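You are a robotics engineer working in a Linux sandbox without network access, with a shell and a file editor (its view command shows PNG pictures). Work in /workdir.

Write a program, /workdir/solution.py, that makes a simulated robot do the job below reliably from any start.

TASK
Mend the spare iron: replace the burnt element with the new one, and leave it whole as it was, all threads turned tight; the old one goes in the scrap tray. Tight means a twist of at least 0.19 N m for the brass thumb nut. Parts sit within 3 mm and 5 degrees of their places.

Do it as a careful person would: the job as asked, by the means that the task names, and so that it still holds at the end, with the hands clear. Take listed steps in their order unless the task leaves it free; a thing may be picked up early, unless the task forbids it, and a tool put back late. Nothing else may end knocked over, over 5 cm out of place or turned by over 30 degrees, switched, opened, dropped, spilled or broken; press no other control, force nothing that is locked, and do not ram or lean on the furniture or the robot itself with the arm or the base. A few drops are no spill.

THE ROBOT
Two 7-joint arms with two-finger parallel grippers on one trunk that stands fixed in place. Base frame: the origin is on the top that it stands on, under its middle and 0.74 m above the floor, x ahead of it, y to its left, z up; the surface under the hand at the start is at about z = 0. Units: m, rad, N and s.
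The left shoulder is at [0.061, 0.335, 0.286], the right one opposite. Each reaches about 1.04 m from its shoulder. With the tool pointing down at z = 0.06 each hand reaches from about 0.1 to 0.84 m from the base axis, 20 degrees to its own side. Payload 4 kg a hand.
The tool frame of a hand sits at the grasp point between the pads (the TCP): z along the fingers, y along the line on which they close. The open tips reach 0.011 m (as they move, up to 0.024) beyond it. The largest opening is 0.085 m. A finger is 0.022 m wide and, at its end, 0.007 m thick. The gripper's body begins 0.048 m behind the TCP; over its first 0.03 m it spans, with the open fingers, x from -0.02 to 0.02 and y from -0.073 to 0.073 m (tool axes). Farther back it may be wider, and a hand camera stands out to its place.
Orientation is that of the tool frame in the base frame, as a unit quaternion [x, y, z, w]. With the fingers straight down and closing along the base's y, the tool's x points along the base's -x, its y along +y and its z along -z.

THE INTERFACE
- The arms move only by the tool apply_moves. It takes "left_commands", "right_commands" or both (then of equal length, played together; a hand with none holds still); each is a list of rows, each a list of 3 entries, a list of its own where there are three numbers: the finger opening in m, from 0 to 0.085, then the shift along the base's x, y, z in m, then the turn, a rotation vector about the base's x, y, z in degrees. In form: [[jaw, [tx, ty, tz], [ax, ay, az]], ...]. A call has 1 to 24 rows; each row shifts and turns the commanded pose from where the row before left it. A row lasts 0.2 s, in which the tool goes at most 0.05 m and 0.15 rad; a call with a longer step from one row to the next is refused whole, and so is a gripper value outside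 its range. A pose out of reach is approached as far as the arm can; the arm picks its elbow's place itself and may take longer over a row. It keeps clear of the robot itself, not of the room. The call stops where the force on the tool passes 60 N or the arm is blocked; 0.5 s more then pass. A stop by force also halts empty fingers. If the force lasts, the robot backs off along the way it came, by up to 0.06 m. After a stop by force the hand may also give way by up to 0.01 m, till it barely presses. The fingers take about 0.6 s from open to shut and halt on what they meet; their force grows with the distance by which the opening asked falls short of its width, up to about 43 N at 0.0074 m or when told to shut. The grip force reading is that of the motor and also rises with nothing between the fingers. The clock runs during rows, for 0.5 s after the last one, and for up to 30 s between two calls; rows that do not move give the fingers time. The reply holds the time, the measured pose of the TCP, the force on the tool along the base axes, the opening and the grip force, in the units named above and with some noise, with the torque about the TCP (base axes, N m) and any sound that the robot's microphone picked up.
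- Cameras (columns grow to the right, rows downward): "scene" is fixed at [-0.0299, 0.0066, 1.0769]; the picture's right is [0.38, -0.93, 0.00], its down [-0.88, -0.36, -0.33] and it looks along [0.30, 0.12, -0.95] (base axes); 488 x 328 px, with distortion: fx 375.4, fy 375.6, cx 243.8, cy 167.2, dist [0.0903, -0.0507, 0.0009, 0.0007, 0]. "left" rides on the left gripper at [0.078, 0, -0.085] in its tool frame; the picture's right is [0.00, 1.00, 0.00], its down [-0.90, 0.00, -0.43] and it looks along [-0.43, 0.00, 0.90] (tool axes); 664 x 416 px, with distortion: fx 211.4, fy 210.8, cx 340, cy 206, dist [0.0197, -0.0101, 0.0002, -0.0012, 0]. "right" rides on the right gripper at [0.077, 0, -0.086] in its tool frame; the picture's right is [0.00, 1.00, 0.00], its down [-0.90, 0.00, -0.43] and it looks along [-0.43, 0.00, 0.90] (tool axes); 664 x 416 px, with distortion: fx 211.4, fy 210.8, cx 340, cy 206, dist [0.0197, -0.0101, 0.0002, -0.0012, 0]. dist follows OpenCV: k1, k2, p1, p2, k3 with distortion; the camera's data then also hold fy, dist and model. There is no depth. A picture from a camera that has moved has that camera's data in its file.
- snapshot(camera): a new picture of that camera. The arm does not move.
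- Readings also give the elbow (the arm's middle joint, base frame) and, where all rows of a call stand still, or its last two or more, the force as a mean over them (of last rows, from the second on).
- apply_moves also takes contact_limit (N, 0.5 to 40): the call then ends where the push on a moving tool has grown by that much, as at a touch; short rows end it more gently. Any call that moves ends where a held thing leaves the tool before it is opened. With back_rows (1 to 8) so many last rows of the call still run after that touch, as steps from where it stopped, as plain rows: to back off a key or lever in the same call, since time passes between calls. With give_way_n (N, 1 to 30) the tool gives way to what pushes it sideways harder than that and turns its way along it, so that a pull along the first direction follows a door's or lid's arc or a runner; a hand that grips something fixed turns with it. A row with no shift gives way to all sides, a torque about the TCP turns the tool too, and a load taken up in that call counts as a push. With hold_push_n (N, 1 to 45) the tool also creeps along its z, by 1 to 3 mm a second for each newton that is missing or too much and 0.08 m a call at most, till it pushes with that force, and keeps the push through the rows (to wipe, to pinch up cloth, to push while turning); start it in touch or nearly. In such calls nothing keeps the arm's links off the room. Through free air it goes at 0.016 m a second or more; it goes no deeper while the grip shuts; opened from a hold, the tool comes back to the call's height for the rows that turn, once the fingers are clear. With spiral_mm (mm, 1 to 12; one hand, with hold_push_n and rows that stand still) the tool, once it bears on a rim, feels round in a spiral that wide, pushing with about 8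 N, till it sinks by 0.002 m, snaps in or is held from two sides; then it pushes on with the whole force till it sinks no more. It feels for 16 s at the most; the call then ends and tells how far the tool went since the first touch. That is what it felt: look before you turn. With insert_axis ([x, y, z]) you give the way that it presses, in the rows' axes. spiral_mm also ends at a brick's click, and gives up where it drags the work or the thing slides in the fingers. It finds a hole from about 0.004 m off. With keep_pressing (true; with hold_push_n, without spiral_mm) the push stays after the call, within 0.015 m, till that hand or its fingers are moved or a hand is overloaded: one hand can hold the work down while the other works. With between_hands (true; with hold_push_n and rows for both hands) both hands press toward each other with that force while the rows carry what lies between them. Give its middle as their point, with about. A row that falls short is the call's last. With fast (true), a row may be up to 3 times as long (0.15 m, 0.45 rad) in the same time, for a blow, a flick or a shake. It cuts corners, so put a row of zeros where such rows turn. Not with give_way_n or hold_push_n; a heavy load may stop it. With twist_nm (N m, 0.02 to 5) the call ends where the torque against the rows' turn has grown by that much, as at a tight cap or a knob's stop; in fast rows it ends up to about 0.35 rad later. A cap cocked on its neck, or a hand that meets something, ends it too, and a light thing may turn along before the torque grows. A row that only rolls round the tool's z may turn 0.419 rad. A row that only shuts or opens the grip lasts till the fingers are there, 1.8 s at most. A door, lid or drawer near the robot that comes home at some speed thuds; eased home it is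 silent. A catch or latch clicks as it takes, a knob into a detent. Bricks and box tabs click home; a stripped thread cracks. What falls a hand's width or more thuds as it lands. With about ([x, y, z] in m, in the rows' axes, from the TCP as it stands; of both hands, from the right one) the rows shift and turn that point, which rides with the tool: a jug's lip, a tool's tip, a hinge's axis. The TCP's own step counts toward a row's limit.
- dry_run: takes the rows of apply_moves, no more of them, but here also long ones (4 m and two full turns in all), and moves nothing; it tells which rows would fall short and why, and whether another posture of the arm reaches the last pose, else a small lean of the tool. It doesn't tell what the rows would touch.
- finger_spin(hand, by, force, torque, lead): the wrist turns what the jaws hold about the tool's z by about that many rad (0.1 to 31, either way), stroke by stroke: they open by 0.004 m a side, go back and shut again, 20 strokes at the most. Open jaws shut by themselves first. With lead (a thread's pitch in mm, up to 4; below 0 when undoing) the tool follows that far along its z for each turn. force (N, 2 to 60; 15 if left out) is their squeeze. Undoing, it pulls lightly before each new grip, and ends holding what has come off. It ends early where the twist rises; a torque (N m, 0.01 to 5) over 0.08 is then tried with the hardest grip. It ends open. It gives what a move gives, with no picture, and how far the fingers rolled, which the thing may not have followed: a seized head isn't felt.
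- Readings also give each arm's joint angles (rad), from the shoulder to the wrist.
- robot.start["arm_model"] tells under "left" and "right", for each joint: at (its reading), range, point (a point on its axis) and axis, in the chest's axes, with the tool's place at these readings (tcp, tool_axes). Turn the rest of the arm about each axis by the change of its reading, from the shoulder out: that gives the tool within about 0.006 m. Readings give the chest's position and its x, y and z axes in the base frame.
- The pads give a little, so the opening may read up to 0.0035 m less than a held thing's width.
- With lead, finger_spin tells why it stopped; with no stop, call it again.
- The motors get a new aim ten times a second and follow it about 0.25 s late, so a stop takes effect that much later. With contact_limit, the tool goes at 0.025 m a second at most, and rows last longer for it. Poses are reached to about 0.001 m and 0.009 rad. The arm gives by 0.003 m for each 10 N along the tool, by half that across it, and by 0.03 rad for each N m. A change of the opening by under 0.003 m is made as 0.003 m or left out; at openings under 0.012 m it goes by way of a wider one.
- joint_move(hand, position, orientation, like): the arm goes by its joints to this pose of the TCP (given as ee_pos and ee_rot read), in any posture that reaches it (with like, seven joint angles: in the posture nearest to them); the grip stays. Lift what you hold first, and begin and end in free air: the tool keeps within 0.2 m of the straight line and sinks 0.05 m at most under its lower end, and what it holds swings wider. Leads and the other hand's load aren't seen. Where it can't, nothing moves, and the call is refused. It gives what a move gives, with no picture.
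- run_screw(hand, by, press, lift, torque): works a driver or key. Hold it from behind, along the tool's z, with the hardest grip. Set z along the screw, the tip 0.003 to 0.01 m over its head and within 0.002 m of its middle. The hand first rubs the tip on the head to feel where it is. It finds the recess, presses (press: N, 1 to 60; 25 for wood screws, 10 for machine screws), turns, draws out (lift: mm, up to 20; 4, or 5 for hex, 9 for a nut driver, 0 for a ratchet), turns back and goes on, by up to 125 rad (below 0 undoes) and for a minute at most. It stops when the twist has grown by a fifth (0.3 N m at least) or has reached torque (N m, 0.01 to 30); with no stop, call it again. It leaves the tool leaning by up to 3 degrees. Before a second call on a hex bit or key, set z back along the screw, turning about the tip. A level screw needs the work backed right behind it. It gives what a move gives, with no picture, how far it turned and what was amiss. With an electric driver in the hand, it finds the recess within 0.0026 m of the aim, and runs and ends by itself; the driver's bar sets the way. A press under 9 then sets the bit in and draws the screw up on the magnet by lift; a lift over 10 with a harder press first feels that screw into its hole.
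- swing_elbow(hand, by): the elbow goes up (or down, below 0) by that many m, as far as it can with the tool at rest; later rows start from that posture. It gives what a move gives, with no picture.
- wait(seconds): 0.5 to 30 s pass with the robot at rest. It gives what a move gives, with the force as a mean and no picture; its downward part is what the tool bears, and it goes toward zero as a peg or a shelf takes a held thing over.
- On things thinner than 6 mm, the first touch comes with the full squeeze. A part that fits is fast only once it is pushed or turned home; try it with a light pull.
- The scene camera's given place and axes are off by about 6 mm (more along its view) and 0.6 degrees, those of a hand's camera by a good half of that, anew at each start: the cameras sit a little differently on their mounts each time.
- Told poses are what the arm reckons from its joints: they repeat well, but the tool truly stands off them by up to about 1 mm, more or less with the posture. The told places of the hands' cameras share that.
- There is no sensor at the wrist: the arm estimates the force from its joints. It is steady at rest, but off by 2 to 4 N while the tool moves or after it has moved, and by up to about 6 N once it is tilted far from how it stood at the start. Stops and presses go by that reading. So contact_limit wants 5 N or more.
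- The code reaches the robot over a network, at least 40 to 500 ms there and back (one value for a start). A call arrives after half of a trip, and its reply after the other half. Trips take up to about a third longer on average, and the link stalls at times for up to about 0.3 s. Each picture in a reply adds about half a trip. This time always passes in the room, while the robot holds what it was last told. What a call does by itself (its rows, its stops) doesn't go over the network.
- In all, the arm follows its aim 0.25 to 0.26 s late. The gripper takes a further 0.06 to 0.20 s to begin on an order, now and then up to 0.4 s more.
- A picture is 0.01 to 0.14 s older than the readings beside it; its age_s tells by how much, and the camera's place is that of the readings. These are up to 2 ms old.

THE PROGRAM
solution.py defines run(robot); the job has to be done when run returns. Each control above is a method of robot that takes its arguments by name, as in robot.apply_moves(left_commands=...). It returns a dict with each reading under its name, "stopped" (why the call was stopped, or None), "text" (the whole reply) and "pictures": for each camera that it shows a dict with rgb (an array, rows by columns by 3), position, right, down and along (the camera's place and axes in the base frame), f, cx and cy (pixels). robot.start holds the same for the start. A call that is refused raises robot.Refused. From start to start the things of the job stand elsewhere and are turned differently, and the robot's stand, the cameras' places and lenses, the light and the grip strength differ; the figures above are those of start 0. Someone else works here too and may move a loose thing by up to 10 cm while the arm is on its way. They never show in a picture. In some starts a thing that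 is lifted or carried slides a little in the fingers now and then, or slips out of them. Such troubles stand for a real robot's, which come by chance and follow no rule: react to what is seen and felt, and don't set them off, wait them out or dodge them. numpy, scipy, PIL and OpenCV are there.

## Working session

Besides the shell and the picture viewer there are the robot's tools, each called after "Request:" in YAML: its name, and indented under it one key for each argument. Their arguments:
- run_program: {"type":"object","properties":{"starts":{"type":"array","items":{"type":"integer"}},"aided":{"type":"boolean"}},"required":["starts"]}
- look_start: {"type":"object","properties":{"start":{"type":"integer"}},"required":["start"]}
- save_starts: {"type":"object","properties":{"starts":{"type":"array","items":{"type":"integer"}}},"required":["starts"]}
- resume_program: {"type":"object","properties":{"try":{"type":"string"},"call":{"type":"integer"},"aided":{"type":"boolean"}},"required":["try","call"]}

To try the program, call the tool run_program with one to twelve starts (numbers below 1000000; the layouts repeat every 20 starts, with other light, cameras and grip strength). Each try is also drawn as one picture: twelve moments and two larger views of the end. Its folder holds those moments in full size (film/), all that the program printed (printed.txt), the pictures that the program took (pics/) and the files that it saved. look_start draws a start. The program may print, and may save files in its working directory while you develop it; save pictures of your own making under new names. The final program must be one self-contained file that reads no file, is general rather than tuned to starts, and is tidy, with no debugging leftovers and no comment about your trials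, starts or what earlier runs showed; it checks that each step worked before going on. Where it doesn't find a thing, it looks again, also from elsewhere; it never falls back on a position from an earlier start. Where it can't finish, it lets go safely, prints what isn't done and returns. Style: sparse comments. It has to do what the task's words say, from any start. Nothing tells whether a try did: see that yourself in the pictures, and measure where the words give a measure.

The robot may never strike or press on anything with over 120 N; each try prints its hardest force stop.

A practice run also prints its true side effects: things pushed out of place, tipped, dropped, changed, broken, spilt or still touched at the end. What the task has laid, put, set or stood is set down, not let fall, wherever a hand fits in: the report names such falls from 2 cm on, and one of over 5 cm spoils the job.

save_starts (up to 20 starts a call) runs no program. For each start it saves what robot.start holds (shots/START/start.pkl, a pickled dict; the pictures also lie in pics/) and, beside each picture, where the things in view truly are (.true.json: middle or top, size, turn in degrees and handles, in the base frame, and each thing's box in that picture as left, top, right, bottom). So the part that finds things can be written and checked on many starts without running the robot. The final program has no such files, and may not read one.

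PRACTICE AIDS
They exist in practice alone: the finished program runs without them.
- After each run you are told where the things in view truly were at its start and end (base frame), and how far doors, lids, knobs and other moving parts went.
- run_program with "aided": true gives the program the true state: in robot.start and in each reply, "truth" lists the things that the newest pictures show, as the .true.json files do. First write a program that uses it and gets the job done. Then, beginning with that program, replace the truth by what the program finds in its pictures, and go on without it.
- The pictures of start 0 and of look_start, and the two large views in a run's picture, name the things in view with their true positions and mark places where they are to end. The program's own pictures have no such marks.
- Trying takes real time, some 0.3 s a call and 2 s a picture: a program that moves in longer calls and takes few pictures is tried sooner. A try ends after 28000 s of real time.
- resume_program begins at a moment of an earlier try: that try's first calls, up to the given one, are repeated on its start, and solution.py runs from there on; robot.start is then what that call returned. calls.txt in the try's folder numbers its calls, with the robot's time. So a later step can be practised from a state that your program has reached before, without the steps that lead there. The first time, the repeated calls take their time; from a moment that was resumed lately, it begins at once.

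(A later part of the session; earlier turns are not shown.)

Request:
run_program:
  starts: [1,2,3,4,5,6,7,8]
  aided: true

```text
start 1: the program ran to its end; ended at 120 s after 47 calls; force stops 0; side effects: none; picture: runs/011_start1/film.png
truly, at the start (base frame, m): new element middle [0.312, -0.454, 0.012], turned -21.0 degrees; iron cover middle [0.28, -0.128, 0.072], turned -90.0 degrees; brass thumb nut middle [0.28, -0.027, 0.064], turned -90.0 degrees; brass thumb nut middle [0.28, -0.208, 0.064], turned -90.0 degrees; scrap tray top [0.295, 0.229, 0.004], turned -107.0 degrees; iron leaflet middle [0.63, -0.148, 0.133], turned -91.0 degrees; rubber service mat middle [0.28, -0.13, 0.005], turned -90.0 degrees; soleplate middle [0.28, -0.128, 0.038], turned -90.0 degrees
truly, at the end (base frame, m): new element middle [0.312, -0.454, 0.012], turned -20.0 degrees; iron cover middle [0.28, -0.128, 0.072], turned -90.0 degrees; brass thumb nut middle [0.28, -0.027, 0.064], turned -90.0 degrees; brass thumb nut middle [0.28, -0.208, 0.064], turned -90.0 degrees; scrap tray top [0.295, 0.229, 0.004], turned -107.0 degrees; rubber service mat middle [0.28, -0.13, 0.005], turned -90.0 degrees; soleplate middle [0.28, -0.128, 0.038], turned -90.0 degrees; scrap tray middle [0.295, 0.229, 0.014], turned -107.0 degrees; striped t-shirt middle [0.218, -0.861, 0.032], its own corners (two of the hem, then the upper outer ends) [[0.139, -0.865, 0.001], [0.211, -0.857, 0.001], [0.268, -0.959, 0.001], [0.164, -0.784, 0.001]], the middle of its top edge [0.302, -0.883, 0.005], 20% lying open
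83] w 0.0241 gf 40.8 F [-0.4  0.5 -0.2] T [-0.35  0.01 -0.05] q [ 2.59 -0.42  3.06  2.23  0.04  0.68 -3.06]  
     rel [-63.4   0.1  18.7] 0.6 0 [0.362, -0.454, 0.061]
b r t 55.4 p [ 0.3606 -0.3297  0.1304] err [0.6 0.3 0.4] yaw -90.03 z [ 0.32 10.33] w 0.0241 gf 41.0 F [ 1.3  0.5 -1.1] T [-0.08  0.22  0.01] q [ 1.97 -0.99  1.49  2.25  0.96  1.12  0.58]  
     rel [-62.6   0.3  18.4] 0.0 1 [0.361, -0.388, 0.101]
a r t 64.2 p [ 0.3062 -0.4348  0.0899] err [-0.4 -2.1  0.4] yaw -20.47 z [-9.03  4.64] w 0.0241 gf 41.1 F [-0.7  0.6 -0.5] T [-0.13  0.09 -0.02] q [ 2.59 -0.42  3.06  2.23  0.05  0.68 -3.06]  
     rel [-63.5  -0.   18. ] 0.5 0 [0.362, -0.455, 0.061]
b r t 72.7 p [ 0.36   -0.3299  0.1301] err [-0.   0.1  0.1] yaw -89.87 z [ 0.31 10.17] w 0.0241 gf 40.8 F [ 1.1  0.6 -1.6] T [0.05 0.22 0.11] q [ 1.97 -0.98  1.49  2.26  0.96  1.11  0.58]  
     rel [-62.3  -0.3  18.3] -0.1 1 [0.36, -0.388, 0.101]
a r t 81.4 p [ 0.3059 -0.4345  0.0902] err [-0.7 -1.8  0.7] yaw -20.48 z [-8.9   4.73] w 0.0241 gf 41.5 F [ 0.2  0.7 -1.1] T [-0.11  0.07  0.13] q [ 2.58 -0.42  3.06  2.23  0.05  0.67 -3.06]  
     rel [-62.6   0.3  18.6] 0.5 0 [0.361, -0.454, 0.061]
b r t 90.1 p [ 0.3605 -0.3299  0.1306] err [0.5 0.1 0.6] yaw -89.76 z [-0.02 10.32] w 0.0241 gf 40.4 F [ 1.1  0.7 -1.8] T [-0.06  0.21  0.25] q [ 1.97 -0.99  1.49  2.25  0.96  1.12  0.59]  
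     rel [-63.5  -0.8  18.5] -0.2 2 [0.36, -0.389, 0.101]
a r t 98.8 p [ 0.3065 -0.4351  0.09  ] err [-0.1 -2.4  0.5] yaw -20.34 z [-9.03  4.62] w 0.0241 gf 40.8 F [ 0.2  1.3 -0.6] T [-0.2   0.24  0.01] q [ 2.59 -0.42  3.06  2.22  0.05  0.68 -3.06]  
     rel [-63.1   0.   18.2] 0.3 0 [0.362, -0.455, 0.061]
b r t 107.3 p [ 0.3604 -0.3298  0.1301] err [0.4 0.2 0.1] yaw -89.68 z [-0.03 10.17] w 0.0241 gf 41.1 F [ 1.1  0.2 -1.4] T [-0.16  0.31  0.01] q [ 1.98 -0.99  1.5   2.25  0.96  1.12  0.58]  
     rel [-62.4   0.3  18.3] -0.3 1 [0.361, -0.388, 0.101]
SHORT r t 118.1 p [ 0.2567 -0.4338  0.0409] err [0. 0. 0.] yaw -20.48 z [-9.01  4.75] w 0.0241 gf 40.9 F [-0.4  0.9  0.9] T [-0.24 -0.35  0.18] q [ 2.51 -0.52  3.07  2.4   0.13  0.4  -3.06] stopped in row 1 (right hand): the force on the tool changed by as much as was asked; the commanded pose now lies on the row's line, as far along as the tool got 
["right joints allow a turn about the tool's z of: [0.0, -6.283]", "stopped in row 1 (right hand): the force on the tool changed by as much as was asked; the commanded pose now lies on the row's line, as far along as the tool got"]

start 2: the program ran to its end; ended at 50 s after 27 calls; force stops 0; side effects: none; picture: runs/011_start2/film.png
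truly, at the start (base frame, m): new element middle [0.224, -0.479, 0.012], turned -149.0 degrees; iron cover middle [0.23, -0.128, 0.072], turned -90.0 degrees; brass thumb nut middle [0.23, -0.027, 0.064], turned -90.0 degrees; brass thumb nut middle [0.23, -0.208, 0.064], turned -90.0 degrees; scrap tray top [0.266, 0.213, 0.004], turned -104.0 degrees; iron leaflet middle [0.574, -0.162, 0.133], turned -90.0 degrees; soleplate middle [0.23, -0.128, 0.038], turned -90.0 degrees; rubber service mat middle [0.23, -0.13, 0.005], turned -90.0 degrees
truly, at the end (base frame, m): new element middle [0.224, -0.479, 0.012], turned -149.0 degrees; iron cover middle [0.23, -0.128, 0.072], turned -90.0 degrees; brass thumb nut middle [0.23, -0.027, 0.064], turned -90.0 degrees; brass thumb nut middle [0.23, -0.208, 0.064], turned -90.0 degrees; scrap tray top [0.266, 0.213, 0.004], turned -104.0 degrees; scrap tray middle [0.266, 0.213, 0.014], turned -104.0 degrees; rubber service mat middle [0.23, -0.13, 0.005], turned -90.0 degrees; soleplate middle [0.23, -0.128, 0.038], turned -90.0 degrees; iron leaflet middle [0.574, -0.162, 0.133], turned -90.0 degrees
r as the arm can: row 1 (row 1: joint 4, 6 at its end (1 is at the shoulder); short by 0.009 m and 0.0 rad)', "right joints allow a turn about the tool's z of: [2.618, -0.873]"]
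 r t 44.0 p [ 0.2671 -0.4527  0.1325] err [0. 0. 0.] yaw -148.73 z [24.13 14.91] w 0.0452 gf 0.1 F [ 1.2  1.9 -0.3] T [-0.19  0.22  0.11] q [ 1.67 -1.89  0.32  2.53  0.92  2.05 -0.56]  
   T new element [0.224, -0.479, 0.012] [0.222, 0.095, 0.024] -149.0 0 [0.0, 0.024]
SHORT r t 45.1 p [ 0.2673 -0.4528  0.1314] err [ -0.8  -0.3 101.1] yaw -148.81 z [24.12 14.99] w 0.0452 gf 0.2 F [0.7 0.7 0.1] T [-0.12  0.23  0.21] q [ 1.67 -1.89  0.32  2.53  0.92  2.05 -0.56]  
['right hand out of reach, approached as far as the arm can: row 1 (row 1: joint 4, 6 at its end (1 is at the shoulder); short by 0.033 m and 0.0 rad)', "right joints allow a turn about the tool's z of: [2.618, -0.873]"]
 r t 45.1 p [ 0.2673 -0.4528  0.1314] err [0. 0. 0.] yaw -148.81 z [24.12 14.99] w 0.0452 gf 0.2 F [0.7 0.7 0.1] T [-0.12  0.23  0.21] q [ 1.67 -1.89  0.32  2.53  0.92  2.05 -0.56]  
   T new element [0.224, -0.479, 0.012] [0.222, 0.095, 0.024] -149.0 0 [0.0, 0.024]
 r t 46.4 p [ 0.2673 -0.4528  0.1313] err [ 0.   0.  -0.1] yaw -148.83 z [24.15 14.88] w 0.0 gf 33.9 F [0.73 0.7  0.17] T [-0.13  0.23  0.2 ] q [ 1.67 -1.89  0.32  2.53  0.92  2.05 -0.56]  
gripped r t 46.4 p [ 0.2673 -0.4528  0.1313] err [ 0.   0.  -0.1] yaw -148.83 z [24.15 14.88] w 0.0 gf 33.9 F [0.73 0.7  0.17] T [-0.13  0.23  0.2 ] q [ 1.67 -1.89  0.32  2.53  0.92  2.05 -0.56]  
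     rel [-103.     0.6   78.6] -0.2 0 [0.224, -0.479, 0.012]
SHORT r t 47.2 p [ 0.2671 -0.4529  0.1302] err [-1.  -0.4 79.9] yaw -148.81 z [24.21 15.01] w 0.0 gf 33.9 F [ 1.5 -0.3  1.6] T [-0.03  0.32  0.11] q [ 1.67 -1.9   0.32  2.53  0.92  2.05 -0.56]  
['right hand out of reach, approached as far as the arm can: row 1 (row 1: joint 4, 6 at its end (1 is at the shoulder); short by 0.026 m and 0.0 rad)', "right joints allow a turn about the tool's z of: [2.618, -0.873]"]
lift r t 47.2 p [ 0.2671 -0.4529  0.1302] err [0. 0. 0.] yaw -148.81 z [24.21 15.01] w 0.0 gf 33.9 F [ 1.5 -0.3  1.6] T [-0.03  0.32  0.11] q [ 1.67 -1.9   0.32  2.53  0.92  2.05 -0.56]  
     rel [-102.5    0.7   77.5] -0.2 0 [0.224, -0.479, 0.012]
a r t 48.3 p [ 0.318  -0.4525  0.0906] err [-0.1  0.   0.3] yaw -149.06 z [24.38 14.89] w 0.0 gf 34.0 F [ 1.4  1.1 -0.6] T [-0.08  0.05  0.06] q [ 1.7  -2.02  0.57  2.52  1.25  2.03 -0.41]  
     rel [-120.9  -25.2   21.2] 0.1 0 [0.224, -0.479, 0.012]

start 3: the program ran to its end; ended at 61 s after 38 calls; force stops 0; side effects: none; picture: runs/011_start3/film.png
truly, at the start (base frame, m): new element middle [0.276, -0.294, 0.012], turned -106.0 degrees; iron cover middle [0.28, 0.072, 0.072], turned -90.0 degrees; brass thumb nut middle [0.28, 0.173, 0.064], turned -90.0 degrees; brass thumb nut middle [0.28, -0.008, 0.064], turned -90.0 degrees; scrap tray top [0.286, 0.432, 0.004], turned -73.0 degrees; soleplate middle [0.28, 0.072, 0.038], turned -90.0 degrees; rubber service mat middle [0.28, 0.07, 0.005], turned -90.0 degrees; iron leaflet middle [0.618, 0.107, 0.133], turned -91.0 degrees; scrap tray middle [0.286, 0.432, 0.014], turned -73.0 degrees
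truly, at the end (base frame, m): new element middle [0.276, -0.295, 0.012], turned -106.0 degrees; iron cover middle [0.28, 0.072, 0.072], turned -90.0 degrees; brass thumb nut middle [0.28, 0.173, 0.064], turned -90.0 degrees; brass thumb nut middle [0.28, -0.008, 0.064], turned -90.0 degrees; scrap tray top [0.286, 0.432, 0.004], turned -73.0 degrees; scrap tray middle [0.286, 0.432, 0.014], turned -73.0 degrees; rubber service mat middle [0.28, 0.07, 0.005], turned -90.0 degrees; soleplate middle [0.28, 0.072, 0.038], turned -90.0 degrees; iron leaflet middle [0.618, 0.107, 0.133], turned -91.0 degrees
.99 -0.63]  
gripped r t 41.8 p [ 0.2926 -0.2325  0.0279] err [-0.9  0.5 -0.1] yaw -106.10 z [-0.09 -0.07] w 0.024 gf 41.6 F [1.34 0.08 2.93] T [0.   0.06 0.07] q [ 2.67 -1.04  1.84  2.51  1.44  0.99 -0.63]  
     rel [-63.9   0.2  16. ] 0.1 0 [0.275, -0.294, 0.012]
lift r t 42.7 p [ 0.2936 -0.2324  0.048 ] err [ 0.1  0.6 -0. ] yaw -106.01 z [-0.07  0.09] w 0.024 gf 41.0 F [ 0.   0.4 -1.7] T [-0.02 -0.06 -0.02] q [ 2.63 -0.99  1.78  2.49  1.33  1.   -0.56]  
     rel [-64.1   0.1  15.9] 0.0 0 [0.276, -0.294, 0.032]
a r t 43.8 p [ 0.3434 -0.2326  0.0885] err [-0.1  0.4  0.5] yaw -106.10 z [-0.09 -0.07] w 0.024 gf 42.0 F [-0.8 -0.2 -1.2] T [-0.04 -0.23 -0.02] q [ 2.52 -0.96  1.67  2.31  1.14  1.1  -0.27]  
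     rel [-63.8   0.3  15.6] 0.1 0 [0.326, -0.294, 0.073]
b r t 45.1 p [ 0.3594 -0.3298  0.1305] err [-0.6  0.2  0.5] yaw -89.84 z [-0.08 -0.08] w 0.024 gf 41.5 F [-0.3  1.4 -1.2] T [-0.12 -0.08  0.01] q [ 2.15 -1.03  1.43  2.26  1.06  1.33  0.33]  
     rel [-64.2   0.4  16.6] 0.8 0 [0.36, -0.394, 0.114]
a r t 46.8 p [ 0.3429 -0.233   0.088 ] err [-0.6  0.  -0. ] yaw -105.69 z [0. 0.] w 0.024 gf 41.8 F [ 0.5 -1.4 -0.9] T [ 0.16 -0.02 -0.06] q [ 2.52 -0.95  1.68  2.32  1.14  1.09 -0.26]  
     rel [-64.3   0.5  16. ] 0.7 0 [0.326, -0.295, 0.072]
b r t 48.1 p [ 0.3593 -0.3303  0.13  ] err [-0.7 -0.3 -0. ] yaw -90.00 z [-0.08 -0.08] w 0.024 gf 41.4 F [ 0.5  0.8 -0.4] T [-0.14  0.07  0.02] q [ 2.15 -1.02  1.44  2.26  1.06  1.33  0.33]  
     rel [-63.7   0.7  16.1] 0.0 0 [0.36, -0.394, 0.114]
a r t 49.6 p [ 0.3425 -0.2323  0.0879] err [-1.   0.7 -0.1] yaw -105.85 z [0. 0.] w 0.024 gf 41.8 F [ 0.5  0.  -0.8] T [-0.12 -0.08  0.  ] q [ 2.53 -0.94  1.68  2.32  1.14  1.08 -0.26]  
     rel [-64.1   0.   15.9] 0.8 0 [0.325, -0.294, 0.072]
b r t 51.0 p [ 0.3601 -0.3304  0.1304] err [ 0.1 -0.4  0.4] yaw -89.92 z [0.16 0.  ] w 0.024 gf 42.3 F [ 0.6 -0.9 -1.2] T [0.16 0.25 0.03] q [ 2.15 -1.01  1.44  2.26  1.06  1.31  0.34]  
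     rel [-63.6  -0.2  16.4] 0.9 0 [0.36, -0.394, 0.114]
a r t 52.3 p [ 0.3428 -0.2334  0.0879] err [-0.7 -0.4 -0.1] yaw -105.85 z [0.09 0.07] w 0.024 gf 41.9 F [-0.2 -1.8 -0.3] T [ 0.25 -0.08  0.09] q [ 2.52 -0.93  1.69  2.32  1.14  1.07 -0.26]  
     rel [-63.9   0.6  15.8] 0.8 0 [0.326, -0.295, 0.072]
b r t 53.6 p [ 0.3596 -0.331   0.1302] err [-0.4 -1.   0.2] yaw -89.68 z [0.16 0.  ] w 0.024 gf 41.4 F [ 0.6  1.5 -1.5] T [-0.23  0.13  0.06] q [ 2.15 -1.01  1.44  2.26  1.06  1.31  0.34]  
     rel [-64.   -0.   16.2] 0.7 0 [0.36, -0.395, 0.114]

start 4: the program ran to its end; ended at 65 s after 38 calls; force stops 0; side effects: none; picture: runs/011_start4/film.png
truly, at the start (base frame, m): new element middle [0.352, -0.299, 0.012], turned -27.0 degrees; iron cover middle [0.28, 0.072, 0.072], turned -90.0 degrees; brass thumb nut middle [0.28, 0.173, 0.064], turned -90.0 degrees; brass thumb nut middle [0.28, -0.008, 0.064], turned -90.0 degrees; scrap tray top [0.252, 0.43, 0.004], turned -76.0 degrees; iron leaflet middle [0.622, 0.043, 0.133], turned -90.0 degrees; rubber service mat middle [0.28, 0.07, 0.005], turned -90.0 degrees; soleplate middle [0.28, 0.072, 0.038], turned -90.0 degrees; scrap tray middle [0.252, 0.43, 0.014], turned -76.0 degrees
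truly, at the end (base frame, m): new element middle [0.352, -0.3, 0.012], turned -27.0 degrees; iron cover middle [0.28, 0.072, 0.072], turned -90.0 degrees; brass thumb nut middle [0.28, 0.173, 0.064], turned -90.0 degrees; brass thumb nut middle [0.28, -0.008, 0.064], turned -90.0 degrees; scrap tray top [0.252, 0.43, 0.004], turned -76.0 degrees; scrap tray middle [0.252, 0.43, 0.014], turned -76.0 degrees; rubber service mat middle [0.28, 0.07, 0.005], turned -90.0 degrees; soleplate middle [0.28, 0.072, 0.038], turned -90.0 degrees; striped t-shirt middle [0.218, -0.661, 0.032], its own corners (two of the hem, then the upper outer ends) [[0.139, -0.665, 0.001], [0.211, -0.657, 0.001], [0.268, -0.759, 0.001], [0.164, -0.584, 0.001]], the middle of its top edge [0.302, -0.683, 0.005], 20% lying open; iron leaflet middle [0.622, 0.043, 0.133], turned -90.0 degrees
r t 40.2 p [ 0.2967 -0.2714  0.0289] err [-0.6 -0.3  0. ] yaw -26.95 z [-4.35  1.98] w 0.024 gf 44.0 F [ 0.78  2.07 -0.48] T [-0.37  0.16  0.26] q [ 2.45 -1.5   1.43  2.47  1.35  1.55  0.88]  
     rel [-63.    0.5  11.7] -0.0 0 [0.352, -0.299, 0.012]
lift r t 41.0 p [ 0.2971 -0.2714  0.0493] err [-0.2 -0.3  0.4] yaw -26.95 z [-4.46  2.01] w 0.024 gf 44.0 F [ 1.5  0.6 -2.4] T [-0.2   0.28  0.11] q [ 2.44 -1.45  1.38  2.46  1.28  1.54  0.9 ]  
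     rel [-62.9   0.4  14. ] -0.0 2 [0.352, -0.299, 0.03]
a r t 42.0 p [ 0.347  -0.2712  0.0895] err [-0.3 -0.1  0.6] yaw -26.95 z [-4.57  2.04] w 0.024 gf 44.4 F [ 0.1  1.5 -1.3] T [-0.35  0.2   0.  ] q [ 2.42 -1.4   1.31  2.26  1.19  1.62  1.08]  
     rel [-63.1   0.2  14. ] -0.1 2 [0.402, -0.299, 0.07]
b r t 44.3 p [ 0.3597 -0.3302  0.1306] err [-0.3 -0.2  0.6] yaw -89.77 z [0.23 5.1 ] w 0.024 gf 44.4 F [ 0.8  2.4 -2. ] T [-0.43  0.13 -0.06] q [ 2.12 -1.22  1.28  2.26  1.1   1.47  0.29]  
     rel [-63.3  -0.   14. ] -0.2 2 [0.36, -0.392, 0.111]
a r t 46.6 p [ 0.3469 -0.2708  0.089 ] err [-0.4  0.3  0.1] yaw -26.99 z [-4.52  2.26] w 0.024 gf 43.9 F [ 0.2  1.  -1. ] T [0.1  0.08 0.16] q [ 2.42 -1.4   1.3   2.27  1.19  1.62  1.08]  
     rel [-63.4  -0.1  14.5] -0.0 2 [0.402, -0.299, 0.069]
b r t 48.8 p [ 0.3596 -0.33    0.1304] err [-0.4 -0.   0.4] yaw -89.92 z [-0.    5.34] w 0.024 gf 43.8 F [ 0.   1.6 -2.4] T [-0.39  0.07  0.06] q [ 2.12 -1.22  1.29  2.26  1.09  1.46  0.3 ]  
     rel [-63.6   0.3  14.5] -0.1 2 [0.36, -0.392, 0.11]
a r t 51.0 p [ 0.3472 -0.2708  0.0891] err [-0.1  0.3  0.2] yaw -27.10 z [-4.52  2.27] w 0.024 gf 43.6 F [ 0.5  1.1 -0.9] T [-0.15  0.11  0.13] q [ 2.42 -1.41  1.3   2.26  1.19  1.63  1.08]  
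     rel [-63.2  -0.1  14.6] 0.1 2 [0.402, -0.299, 0.069]
b r t 53.2 p [ 0.3595 -0.3304  0.13  ] err [-0.5 -0.4  0. ] yaw -89.91 z [-0.17  5.18] w 0.024 gf 44.2 F [ 0.5  0.8 -1.9] T [-0.04  0.23  0.12] q [ 2.12 -1.22  1.29  2.26  1.09  1.47  0.3 ]  
     rel [-63.2   0.5  14.3] -0.1 2 [0.36, -0.392, 0.11]
a r t 55.4 p [ 0.347  -0.2711  0.0891] err [-0.3 -0.   0.2] yaw -26.85 z [-4.27  2.31] w 0.024 gf 43.8 F [ 0.5  0.9 -2.2] T [-0.1   0.11  0.14] q [ 2.42 -1.4   1.3   2.27  1.19  1.62  1.08]  
     rel [-63.2  -0.1  14.8] -0.1 2 [0.402, -0.299, 0.069]
b r t 57.6 p [ 0.3594 -0.3306  0.1303] err [-0.6 -0.6  0.3] yaw -89.91 z [-0.25  5.1 ] w 0.024 gf 44.1 F [ 0.5  1.2 -1.6] T [-0.32  0.2   0.15] q [ 2.12 -1.22  1.29  2.25  1.09  1.47  0.3 ]  
     rel [-62.9   0.6  13.8] -0.1 2 [0.36, -0.392, 0.111]

start 5: the program ran to its end; ended at 83 s after 38 calls; force stops 0; side effects: none; picture: runs/011_start5/film.png
truly, at the start (base frame, m): new element middle [0.298, -0.265, 0.012], turned 122.0 degrees; iron cover middle [0.28, 0.022, 0.072], turned -90.0 degrees; brass thumb nut middle [0.28, 0.123, 0.064], turned -90.0 degrees; brass thumb nut middle [0.28, -0.058, 0.064], turned -90.0 degrees; scrap tray top [0.294, 0.345, 0.004], turned -89.0 degrees; iron leaflet middle [0.626, 0.058, 0.133], turned -89.0 degrees; rubber service mat middle [0.28, 0.02, 0.005], turned -90.0 degrees; soleplate middle [0.28, 0.022, 0.038], turned -90.0 degrees; scrap tray middle [0.294, 0.345, 0.014], turned -89.0 degrees
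truly, at the end (base frame, m): new element middle [0.298, -0.265, 0.012], turned 122.0 degrees; iron cover middle [0.28, 0.022, 0.072], turned -90.0 degrees; brass thumb nut middle [0.28, 0.123, 0.064], turned -90.0 degrees; brass thumb nut middle [0.28, -0.058, 0.064], turned -90.0 degrees; scrap tray top [0.294, 0.345, 0.004], turned -89.0 degrees; scrap tray middle [0.294, 0.345, 0.014], turned -89.0 degrees; rubber service mat middle [0.28, 0.02, 0.005], turned -90.0 degrees; soleplate middle [0.28, 0.022, 0.038], turned -90.0 degrees; striped t-shirt middle [0.218, -0.711, 0.032], its own corners (two of the hem, then the upper outer ends) [[0.139, -0.715, 0.001], [0.211, -0.707, 0.001], [0.268, -0.809, 0.001], [0.164, -0.634, 0.001]], the middle of its top edge [0.302, -0.733, 0.005], 20% lying open
.5 p [ 0.3316 -0.3196  0.0283] err [ 0.  -0.7  0.3] yaw 122.00 z [ 0.14 -0.21] w 0.0242 gf 43.9 F [ 1.62  0.13 -0.42] T [0.11 0.2  0.15] q [ 0.45  0.58  0.56  2.44 -1.02  0.35  0.01]  
     rel [-64.2  -0.4  16. ] -0.0 0 [0.298, -0.265, 0.012]
lift r t 41.3 p [ 0.3318 -0.3192  0.048 ] err [ 0.2 -0.3  0. ] yaw 122.00 z [ 0.2  -0.11] w 0.0242 gf 43.6 F [ 1.1  0.5 -2.1] T [-0.07  0.11 -0.05] q [ 0.54  0.53  0.68  2.43 -0.88  0.42 -0.11]  
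     rel [-63.9  -0.   15.8] -0.0 0 [0.298, -0.265, 0.032]
a r t 42.3 p [ 0.3817 -0.3196  0.0883] err [ 0.1 -0.7  0.3] yaw 122.10 z [-0.01 -0.26] w 0.0242 gf 44.0 F [ 0.7  1.3 -1.7] T [-0.24  0.04 -0.2 ] q [ 0.67  0.52  0.86  2.24 -0.65  0.65 -0.34]  
     rel [-64.2  -0.5  16.1] -0.1 0 [0.348, -0.265, 0.072]
b r t 46.8 p [ 0.3599 -0.3305  0.1306] err [-0.1 -0.5  0.6] yaw -90.16 z [0.   0.16] w 0.0242 gf 43.8 F [ 3.2 -0.3  0.9] T [ 0.28  0.47 -0.06] q [ 0.18  0.27  0.23  2.24 -0.11  0.65  1.69]  
     rel [-63.5   0.3  16.4] 0.2 0 [0.36, -0.394, 0.114]
a r t 51.3 p [ 0.3815 -0.3197  0.0877] err [-0.1 -0.8 -0.3] yaw 121.95 z [-0.01 -0.26] w 0.0242 gf 44.0 F [-0.5  1.2 -0.7] T [-0.25 -0.07  0.07] q [ 0.66  0.51  0.85  2.24 -0.65  0.65 -0.35]  
     rel [-63.4  -0.   16.5] 0.1 0 [0.348, -0.266, 0.071]
b r t 55.8 p [ 0.3604 -0.3301  0.1303] err [ 0.4 -0.1  0.3] yaw -90.32 z [-0.24 -0.24] w 0.0242 gf 43.3 F [0.  0.1 0.8] T [ 0.12  0.07 -0.09] q [ 0.2   0.27  0.24  2.23 -0.1   0.65  1.68]  
     rel [-63.8   0.   16.6] 0.3 0 [0.36, -0.394, 0.114]
a r t 60.3 p [ 0.3821 -0.3195  0.0882] err [ 0.5 -0.6  0.2] yaw 122.00 z [-0.1   0.06] w 0.0242 gf 43.5 F [ 0.6  1.2 -1.6] T [-0.14  0.06 -0.01] q [ 0.66  0.52  0.85  2.24 -0.65  0.65 -0.34]  
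     rel [-64.3   0.   16.3] -0.0 0 [0.348, -0.265, 0.072]
b r t 64.7 p [ 0.3597 -0.3301  0.1296] err [-0.3 -0.1 -0.4] yaw -90.49 z [0.   0.16] w 0.0242 gf 44.0 F [ 0.9  0.  -1.4] T [ 0.17  0.19 -0.18] q [ 0.16  0.27  0.21  2.24 -0.1   0.64  1.68]  
     rel [-64.   -0.2  16.4] 0.5 0 [0.359, -0.394, 0.113]
a r t 69.1 p [ 0.3809 -0.3192  0.0877] err [-0.7 -0.3 -0.3] yaw 122.10 z [ 0.04 -0.16] w 0.0242 gf 43.6 F [ 1.5  0.4 -1.3] T [-0.03  0.21  0.06] q [ 0.65  0.51  0.83  2.24 -0.64  0.64 -0.35]  
     rel [-64.   -0.1  16.5] -0.1 0 [0.347, -0.265, 0.071]
b r t 73.6 p [ 0.3606 -0.3299  0.1299] err [ 0.6  0.1 -0.1] yaw -90.32 z [-0.16  0.  ] w 0.0242 gf 43.8 F [ 0.2  1.4 -0.5] T [-0.05 -0.09 -0.17] q [ 0.18  0.27  0.22  2.23 -0.1   0.65  1.68]  
     rel [-64.1  -0.2  15.9] 0.3 0 [0.36, -0.394, 0.114]

start 6: the program ran to its end; ended at 77 s after 38 calls; force stops 0; side effects: none; picture: runs/011_start6/film.png
truly, at the start (base frame, m): new element middle [0.268, -0.319, 0.012], turned 139.0 degrees; iron cover middle [0.28, -0.028, 0.072], turned -90.0 degrees; brass thumb nut middle [0.28, 0.073, 0.064], turned -90.0 degrees; brass thumb nut middle [0.28, -0.108, 0.064], turned -90.0 degrees; scrap tray top [0.333, 0.321, 0.004], turned -76.0 degrees; iron leaflet middle [0.626, -0.069, 0.133], turned -90.0 degrees; scrap tray middle [0.333, 0.321, 0.014], turned -76.0 degrees; soleplate middle [0.28, -0.028, 0.038], turned -90.0 degrees; rubber service mat middle [0.28, -0.03, 0.005], turned -90.0 degrees
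truly, at the end (base frame, m): new element middle [0.268, -0.32, 0.012], turned 139.0 degrees; iron cover middle [0.28, -0.028, 0.072], turned -90.0 degrees; brass thumb nut middle [0.28, 0.073, 0.064], turned -90.0 degrees; brass thumb nut middle [0.28, -0.108, 0.064], turned -90.0 degrees; scrap tray top [0.333, 0.321, 0.004], turned -76.0 degrees; scrap tray middle [0.333, 0.321, 0.014], turned -76.0 degrees; rubber service mat middle [0.28, -0.03, 0.005], turned -90.0 degrees; soleplate middle [0.28, -0.028, 0.038], turned -90.0 degrees; iron leaflet middle [0.626, -0.069, 0.133], turned -90.0 degrees
  
gripped r t 37.8 p [ 0.3159 -0.3606  0.0281] err [0.  0.1 0.1] yaw 139.14 z [ 0.11 -0.04] w 0.0239 gf 42.5 F [-0.17 -0.52  1.31] T [ 0.1  -0.1   0.08] q [ 0.25  0.56  0.5   2.48 -1.06  0.3   0.51]  
     rel [-63.5  -0.1  16. ] -0.1 0 [0.268, -0.319, 0.012]
lift r t 38.6 p [ 0.3161 -0.3605  0.0483] err [0.2 0.2 0.3] yaw 139.14 z [ 0.11 -0.04] w 0.0239 gf 43.4 F [ 0.9 -0.4 -2.2] T [ 0.06  0.1  -0.18] q [ 0.36  0.51  0.65  2.47 -0.9   0.39  0.36]  
     rel [-63.6   0.1  16.2] -0.1 0 [0.268, -0.319, 0.032]
a r t 39.6 p [ 0.3653 -0.3607  0.0882] err [-0.6 -0.   0.2] yaw 139.14 z [ 0.07 -0.15] w 0.0239 gf 43.0 F [-0.5 -0.9 -1.1] T [ 0.18 -0.2   0.09] q [ 0.55  0.5   0.87  2.29 -0.66  0.63  0.11]  
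     rel [-62.4   0.1  16. ] -0.1 0 [0.318, -0.32, 0.072]
b r t 43.6 p [ 0.3601 -0.3297  0.1296] err [ 0.1  0.3 -0.4] yaw -89.92 z [0. 0.] w 0.0239 gf 42.8 F [-0.9 -1.7 -2.1] T [ 0.38 -0.14  0.06] q [ 0.24  0.27  0.3   2.24 -0.13  0.65  1.73]  
     rel [-63.3  -0.2  15.6] -0.1 0 [0.36, -0.393, 0.114]
a r t 47.7 p [ 0.3663 -0.3611  0.088 ] err [ 0.4 -0.4 -0. ] yaw 139.04 z [ 0.11 -0.04] w 0.0239 gf 43.2 F [-0.1  0.2  0.3] T [0.04 0.06 0.03] q [ 0.55  0.49  0.87  2.28 -0.66  0.63  0.11]  
     rel [-62.7  -0.   15.9] -0.0 0 [0.319, -0.32, 0.072]
b r t 51.7 p [ 0.3601 -0.3306  0.1304] err [ 0.1 -0.6  0.4] yaw -90.32 z [0.08 0.24] w 0.0239 gf 43.2 F [-0.7 -0.8 -1. ] T [ 0.26 -0.08 -0.13] q [ 0.24  0.27  0.3   2.24 -0.14  0.65  1.73]  
     rel [-62.5   0.2  16.1] 0.3 0 [0.36, -0.393, 0.114]
a r t 55.7 p [ 0.3659 -0.3605  0.088 ] err [ 0.   0.2 -0. ] yaw 139.14 z [-0.04 -0.11] w 0.0239 gf 42.8 F [-0.7 -1.8  0.9] T [ 0.26 -0.24 -0.05] q [ 0.54  0.49  0.86  2.28 -0.65  0.63  0.1 ]  
     rel [-62.7   0.7  16. ] -0.1 0 [0.318, -0.32, 0.072]
b r t 59.9 p [ 0.3598 -0.3303  0.1298] err [-0.2 -0.3 -0.2] yaw -90.08 z [0.08 0.24] w 0.0239 gf 42.1 F [-1.4 -0.8 -1.6] T [ 0.23 -0.27 -0.11] q [ 0.26  0.27  0.33  2.24 -0.15  0.65  1.74]  
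     rel [-62.8   0.3  15.5] 0.1 0 [0.36, -0.393, 0.114]
a r t 64.1 p [ 0.3656 -0.3607  0.0877] err [-0.3 -0.  -0.3] yaw 139.14 z [-0.19 -0.17] w 0.0239 gf 43.1 F [ 1.7 -0.9  1.6] T [0.19 0.23 0.04] q [ 0.54  0.49  0.85  2.28 -0.65  0.62  0.09]  
     rel [-62.6   0.3  15.7] -0.1 0 [0.318, -0.32, 0.072]
b r t 68.2 p [ 0.3604 -0.3303  0.1304] err [ 0.4 -0.3  0.4] yaw -90.00 z [-0.08  0.08] w 0.0239 gf 42.5 F [ 1.4 -0.7 -0.4] T [0.27 0.15 0.01] q [ 0.26  0.27  0.32  2.24 -0.14  0.65  1.73]  
     rel [-62.7  -0.4  16.3] -0.0 0 [0.36, -0.393, 0.114]

start 7: the program ran to its end; ended at 75 s after 38 calls; force stops 0; side effects: none; picture: runs/011_start7/film.png
truly, at the start (base frame, m): new element middle [0.306, -0.262, 0.012], turned -12.0 degrees; iron cover middle [0.23, 0.022, 0.072], turned -90.0 degrees; brass thumb nut middle [0.23, 0.123, 0.064], turned -90.0 degrees; brass thumb nut middle [0.23, -0.058, 0.064], turned -90.0 degrees; scrap tray top [0.252, 0.375, 0.004], turned -107.0 degrees; iron leaflet middle [0.568, -0.008, 0.133], turned -91.0 degrees; scrap tray middle [0.252, 0.375, 0.014], turned -107.0 degrees; rubber service mat middle [0.23, 0.02, 0.005], turned -90.0 degrees; soleplate middle [0.23, 0.022, 0.038], turned -90.0 degrees
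truly, at the end (base frame, m): new element middle [0.307, -0.263, 0.012], turned -12.0 degrees; iron cover middle [0.23, 0.022, 0.072], turned -90.0 degrees; brass thumb nut middle [0.23, 0.123, 0.064], turned -90.0 degrees; brass thumb nut middle [0.23, -0.058, 0.064], turned -90.0 degrees; scrap tray top [0.252, 0.375, 0.004], turned -107.0 degrees; rubber service mat middle [0.23, 0.02, 0.005], turned -90.0 degrees; soleplate middle [0.23, 0.022, 0.038], turned -90.0 degrees; scrap tray middle [0.252, 0.375, 0.014], turned -107.0 degrees; iron leaflet middle [0.568, -0.008, 0.133], turned -91.0 degrees
95 -0.2504  0.0302] err [-0.5 -0.3  0.2] yaw -11.92 z [-14.43   2.99] w 0.024 gf 42.9 F [0.19 0.75 2.83] T [ 0.18 -0.23 -0.08] q [ 2.51 -1.54  1.44  2.44  1.22  1.52  1.11]  
     rel [-60.4   0.3   2.8] -0.1 0 [0.306, -0.262, 0.012]
lift r t 45.7 p [ 0.2495 -0.2504  0.0506] err [-0.5 -0.3  0.6] yaw -12.03 z [-14.42   3.01] w 0.024 gf 42.7 F [-1.7  1.7  0.6] T [-0.07 -0.51 -0.22] q [ 2.5  -1.49  1.39  2.43  1.14  1.52  1.12]  
     rel [-60.3   0.5   2.2] 0.0 0 [0.306, -0.262, 0.033]
a r t 46.8 p [ 0.3001 -0.2505  0.0909] err [ 0.1 -0.4  0.9] yaw -12.03 z [-14.53   3.02] w 0.024 gf 42.5 F [-0.3  1.8 -0.6] T [-0.23 -0.32  0.1 ] q [ 2.48 -1.44  1.31  2.24  1.05  1.62  1.29]  
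     rel [-60.7   0.6   2.3] 0.0 0 [0.357, -0.262, 0.073]
b r t 49.5 p [ 0.3095 -0.3304  0.1302] err [-0.5 -0.4  0.2] yaw -89.82 z [-0.18 14.94] w 0.024 gf 42.6 F [-2.6  0.4  1. ] T [ 0.07 -0.47 -0.32] q [ 1.89 -1.25  1.22  2.38  1.    1.32  0.4 ]  
     rel [-61.7  -0.6   7.4] -0.2 4 [0.309, -0.388, 0.107]
a r t 52.5 p [ 0.2998 -0.2501  0.0898] err [-0.2  0.  -0.2] yaw -11.91 z [-14.33   2.87] w 0.024 gf 42.9 F [-0.4 -1.5 -0.4] T [ 0.39 -0.19 -0.04] q [ 2.48 -1.44  1.31  2.25  1.06  1.62  1.29]  
     rel [-61.4   0.    7.4] -0.1 4 [0.356, -0.262, 0.067]
b r t 55.3 p [ 0.3099 -0.3307  0.13  ] err [-0.1 -0.7  0. ] yaw -89.99 z [-0.08 14.86] w 0.024 gf 42.9 F [-0.1  0.3  0.9] T [ 0.23 -0.12  0.  ] q [ 1.89 -1.24  1.23  2.38  1.    1.32  0.4 ]  
     rel [-62.3   0.1   7.1] -0.0 4 [0.31, -0.389, 0.107]
a r t 58.2 p [ 0.2994 -0.2507  0.0902] err [-0.6 -0.6  0.2] yaw -12.04 z [-14.63   3.14] w 0.024 gf 42.7 F [-0.5  0.4  0.3] T [ 0.17 -0.1  -0.1 ] q [ 2.48 -1.44  1.32  2.25  1.05  1.61  1.3 ]  
     rel [-61.8   0.8   7.3] 0.0 4 [0.356, -0.262, 0.067]
b r t 60.9 p [ 0.3093 -0.33    0.1302] err [-0.7  0.   0.2] yaw -89.84 z [-0.02 15.09] w 0.024 gf 42.9 F [-0.4  2.   0.7] T [-0.28 -0.08 -0.03] q [ 1.89 -1.25  1.22  2.38  1.    1.32  0.4 ]  
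     rel [-62.1  -0.5   7.1] -0.2 4 [0.309, -0.388, 0.107]
a r t 63.6 p [ 0.2997 -0.2504  0.0896] err [-0.3 -0.3 -0.4] yaw -12.03 z [-14.42   3.01] w 0.024 gf 42.4 F [-1.2  0.4  2. ] T [ 0.13 -0.45  0.03] q [ 2.48 -1.44  1.31  2.25  1.06  1.62  1.29]  
     rel [-61.8  -0.6   8. ] 0.0 4 [0.356, -0.263, 0.066]
b r t 66.3 p [ 0.3097 -0.3299  0.1304] err [-0.3  0.1  0.4] yaw -89.98 z [-0.16 14.94] w 0.024 gf 42.9 F [-0.4  1.8  1.4] T [-0.02 -0.01 -0.15] q [ 1.89 -1.24  1.23  2.38  1.    1.32  0.4 ]  
     rel [-62.2   0.3   7.4] -0.0 4 [0.31, -0.388, 0.107]

start 8: the program ran to its end; ended at 78 s after 39 calls; force stops 0; side effects: none; picture: runs/011_start8/film.png
truly, at the start (base frame, m): new element middle [0.273, -0.459, 0.012], turned -43.0 degrees; iron cover middle [0.23, -0.128, 0.072], turned -90.0 degrees; brass thumb nut middle [0.23, -0.027, 0.064], turned -90.0 degrees; brass thumb nut middle [0.23, -0.208, 0.064], turned -90.0 degrees; scrap tray top [0.233, 0.227, 0.004], turned -85.0 degrees; iron leaflet middle [0.574, -0.13, 0.133], turned -90.0 degrees; soleplate middle [0.23, -0.128, 0.038], turned -90.0 degrees; rubber service mat middle [0.23, -0.13, 0.005], turned -90.0 degrees; scrap tray middle [0.233, 0.227, 0.014], turned -85.0 degrees
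truly, at the end (base frame, m): new element middle [0.274, -0.46, 0.012], turned -43.0 degrees; iron cover middle [0.23, -0.128, 0.072], turned -90.0 degrees; brass thumb nut middle [0.23, -0.027, 0.064], turned -90.0 degrees; brass thumb nut middle [0.23, -0.208, 0.064], turned -90.0 degrees; scrap tray top [0.233, 0.227, 0.004], turned -85.0 degrees; rubber service mat middle [0.23, -0.13, 0.005], turned -90.0 degrees; soleplate middle [0.23, -0.128, 0.038], turned -90.0 degrees; scrap tray middle [0.233, 0.227, 0.014], turned -85.0 degrees; iron leaflet middle [0.574, -0.13, 0.133], turned -90.0 degrees
 -0.4198  0.03  ] err [-0.1  0.1 -0. ] yaw -43.08 z [-10.73   9.98] w 0.0241 gf 40.7 F [-0.11 -2.34  0.96] T [ 0.33 -0.08  0.09] q [ 1.72 -1.58  1.4   2.46  1.2   1.62  1.32]  
     rel [-60.8   0.8   2.5] 0.1 0 [0.274, -0.459, 0.012]
lift r t 53.6 p [ 0.231  -0.4196  0.05  ] err [-0.1  0.3 -0. ] yaw -43.08 z [-10.73   9.98] w 0.0241 gf 41.2 F [ 0.4 -0.8 -0.5] T [ 0.13  0.08 -0.02] q [ 1.72 -1.53  1.35  2.45  1.12  1.62  1.33]  
     rel [-60.3  -0.1   2.7] 0.1 0 [0.273, -0.459, 0.032]
a r t 54.8 p [ 0.2809 -0.4202  0.0905] err [-0.2 -0.3  0.5] yaw -42.93 z [-10.84  10.  ] w 0.0241 gf 40.9 F [-1.6 -1.8 -0.1] T [ 0.23 -0.25 -0.1 ] q [ 1.81 -1.46  1.29  2.28  1.04  1.66  1.38]  
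     rel [-60.5  -0.4   2. ] -0.1 0 [0.323, -0.46, 0.073]
b r t 57.0 p [ 0.3097 -0.3295  0.1301] err [-0.3  0.5  0.1] yaw -89.84 z [-0.02 14.94] w 0.0241 gf 40.6 F [-0.3 -1.1 -0.8] T [ 0.03 -0.16 -0.04] q [ 1.87 -1.18  1.28  2.38  0.98  1.24  0.46]  
     rel [-61.2   0.1   2.2] -0.2 0 [0.31, -0.388, 0.112]
a r t 59.5 p [ 0.2804 -0.4202  0.0897] err [-0.7 -0.3 -0.3] yaw -43.09 z [-10.79  10.12] w 0.0241 gf 40.7 F [ 1.  -1.1 -0.8] T [0.14 0.29 0.15] q [ 1.81 -1.46  1.28  2.28  1.04  1.66  1.38]  
     rel [-60.9   0.    2. ] 0.1 0 [0.323, -0.46, 0.072]
b r t 61.5 p [ 0.3092 -0.3301  0.1297] err [-0.8 -0.1 -0.3] yaw -90.16 z [ 0.02 14.78] w 0.0241 gf 40.7 F [-3.  -1.7 -0.8] T [ 0.28 -0.41 -0.1 ] q [ 1.87 -1.18  1.28  2.38  0.98  1.24  0.45]  
     rel [-60.5  -0.    2.2] 0.2 0 [0.309, -0.388, 0.112]
a r t 63.6 p [ 0.2813 -0.4203  0.0902] err [ 0.2 -0.4  0.2] yaw -42.99 z [-10.96  10.3 ] w 0.0241 gf 40.9 F [-1.6 -0.3 -1.5] T [-0.11 -0.13 -0.02] q [ 1.81 -1.46  1.29  2.27  1.04  1.67  1.39]  
     rel [-61.    0.1   2.3] -0.0 0 [0.324, -0.46, 0.072]
b r t 65.6 p [ 0.3096 -0.3302  0.1304] err [-0.4 -0.2  0.4] yaw -90.02 z [ 0.16 14.94] w 0.0241 gf 40.9 F [-1.2 -2.8 -2. ] T [ 0.49 -0.3  -0.1 ] q [ 1.86 -1.18  1.27  2.38  0.98  1.24  0.45]  
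     rel [-61.6   0.4   6.6] 0.0 3 [0.31, -0.388, 0.108]
a r t 67.6 p [ 0.2807 -0.4203  0.0896] err [-0.4 -0.4 -0.4] yaw -43.05 z [-11.24  10.18] w 0.0241 gf 40.5 F [-0.1 -0.7  0.8] T [-0.11  0.16  0.01] q [ 1.81 -1.46  1.29  2.27  1.04  1.67  1.39]  
     rel [-61.9  -0.    6.4] 0.1 3 [0.323, -0.46, 0.067]
b r t 69.7 p [ 0.3096 -0.33    0.13  ] err [-0.4  0.  -0. ] yaw -90.01 z [ 0.08 14.71] w 0.0241 gf 41.1 F [ 0.4 -1.8  0.2] T [ 0.11 -0.05  0.06] q [ 1.87 -1.19  1.27  2.38  0.99  1.25  0.44]  
     rel [-61.7   0.4   6.4] 0.0 3 [0.31, -0.388, 0.108]
```

```bash
cd /workdir; ls -l --time-style=full-iso runs/*/printed.txt | tail -9
```

```text
-rw-r--r-- 1 agent agent  3887 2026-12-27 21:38:54.264131027 +0000 runs/010_start0/printed.txt
-rw-r--r-- 1 agent agent  5943 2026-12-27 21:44:55.735286187 +0000 runs/011_start1/printed.txt
-rw-r--r-- 1 agent agent  4448 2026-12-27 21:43:21.215282200 +0000 runs/011_start2/printed.txt
-rw-r--r-- 1 agent agent  4897 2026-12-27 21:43:01.827281382 +0000 runs/011_start3/printed.txt
-rw-r--r-- 1 agent agent  4938 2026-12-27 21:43:41.743283066 +0000 runs/011_start4/printed.txt
-rw-r--r-- 1 agent agent  4941 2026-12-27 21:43:29.843282564 +0000 runs/011_start5/printed.txt
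-rw-r--r-- 1 agent agent  4946 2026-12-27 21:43:54.327283597 +0000 runs/011_start6/printed.txt
-rw-r--r-- 1 agent agent  4956 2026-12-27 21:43:15.587281963 +0000 runs/011_start7/printed.txt
-rw-r--r-- 1 agent agent  4984 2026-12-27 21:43:15.611281964 +0000 runs/011_start8/printed.txt
```

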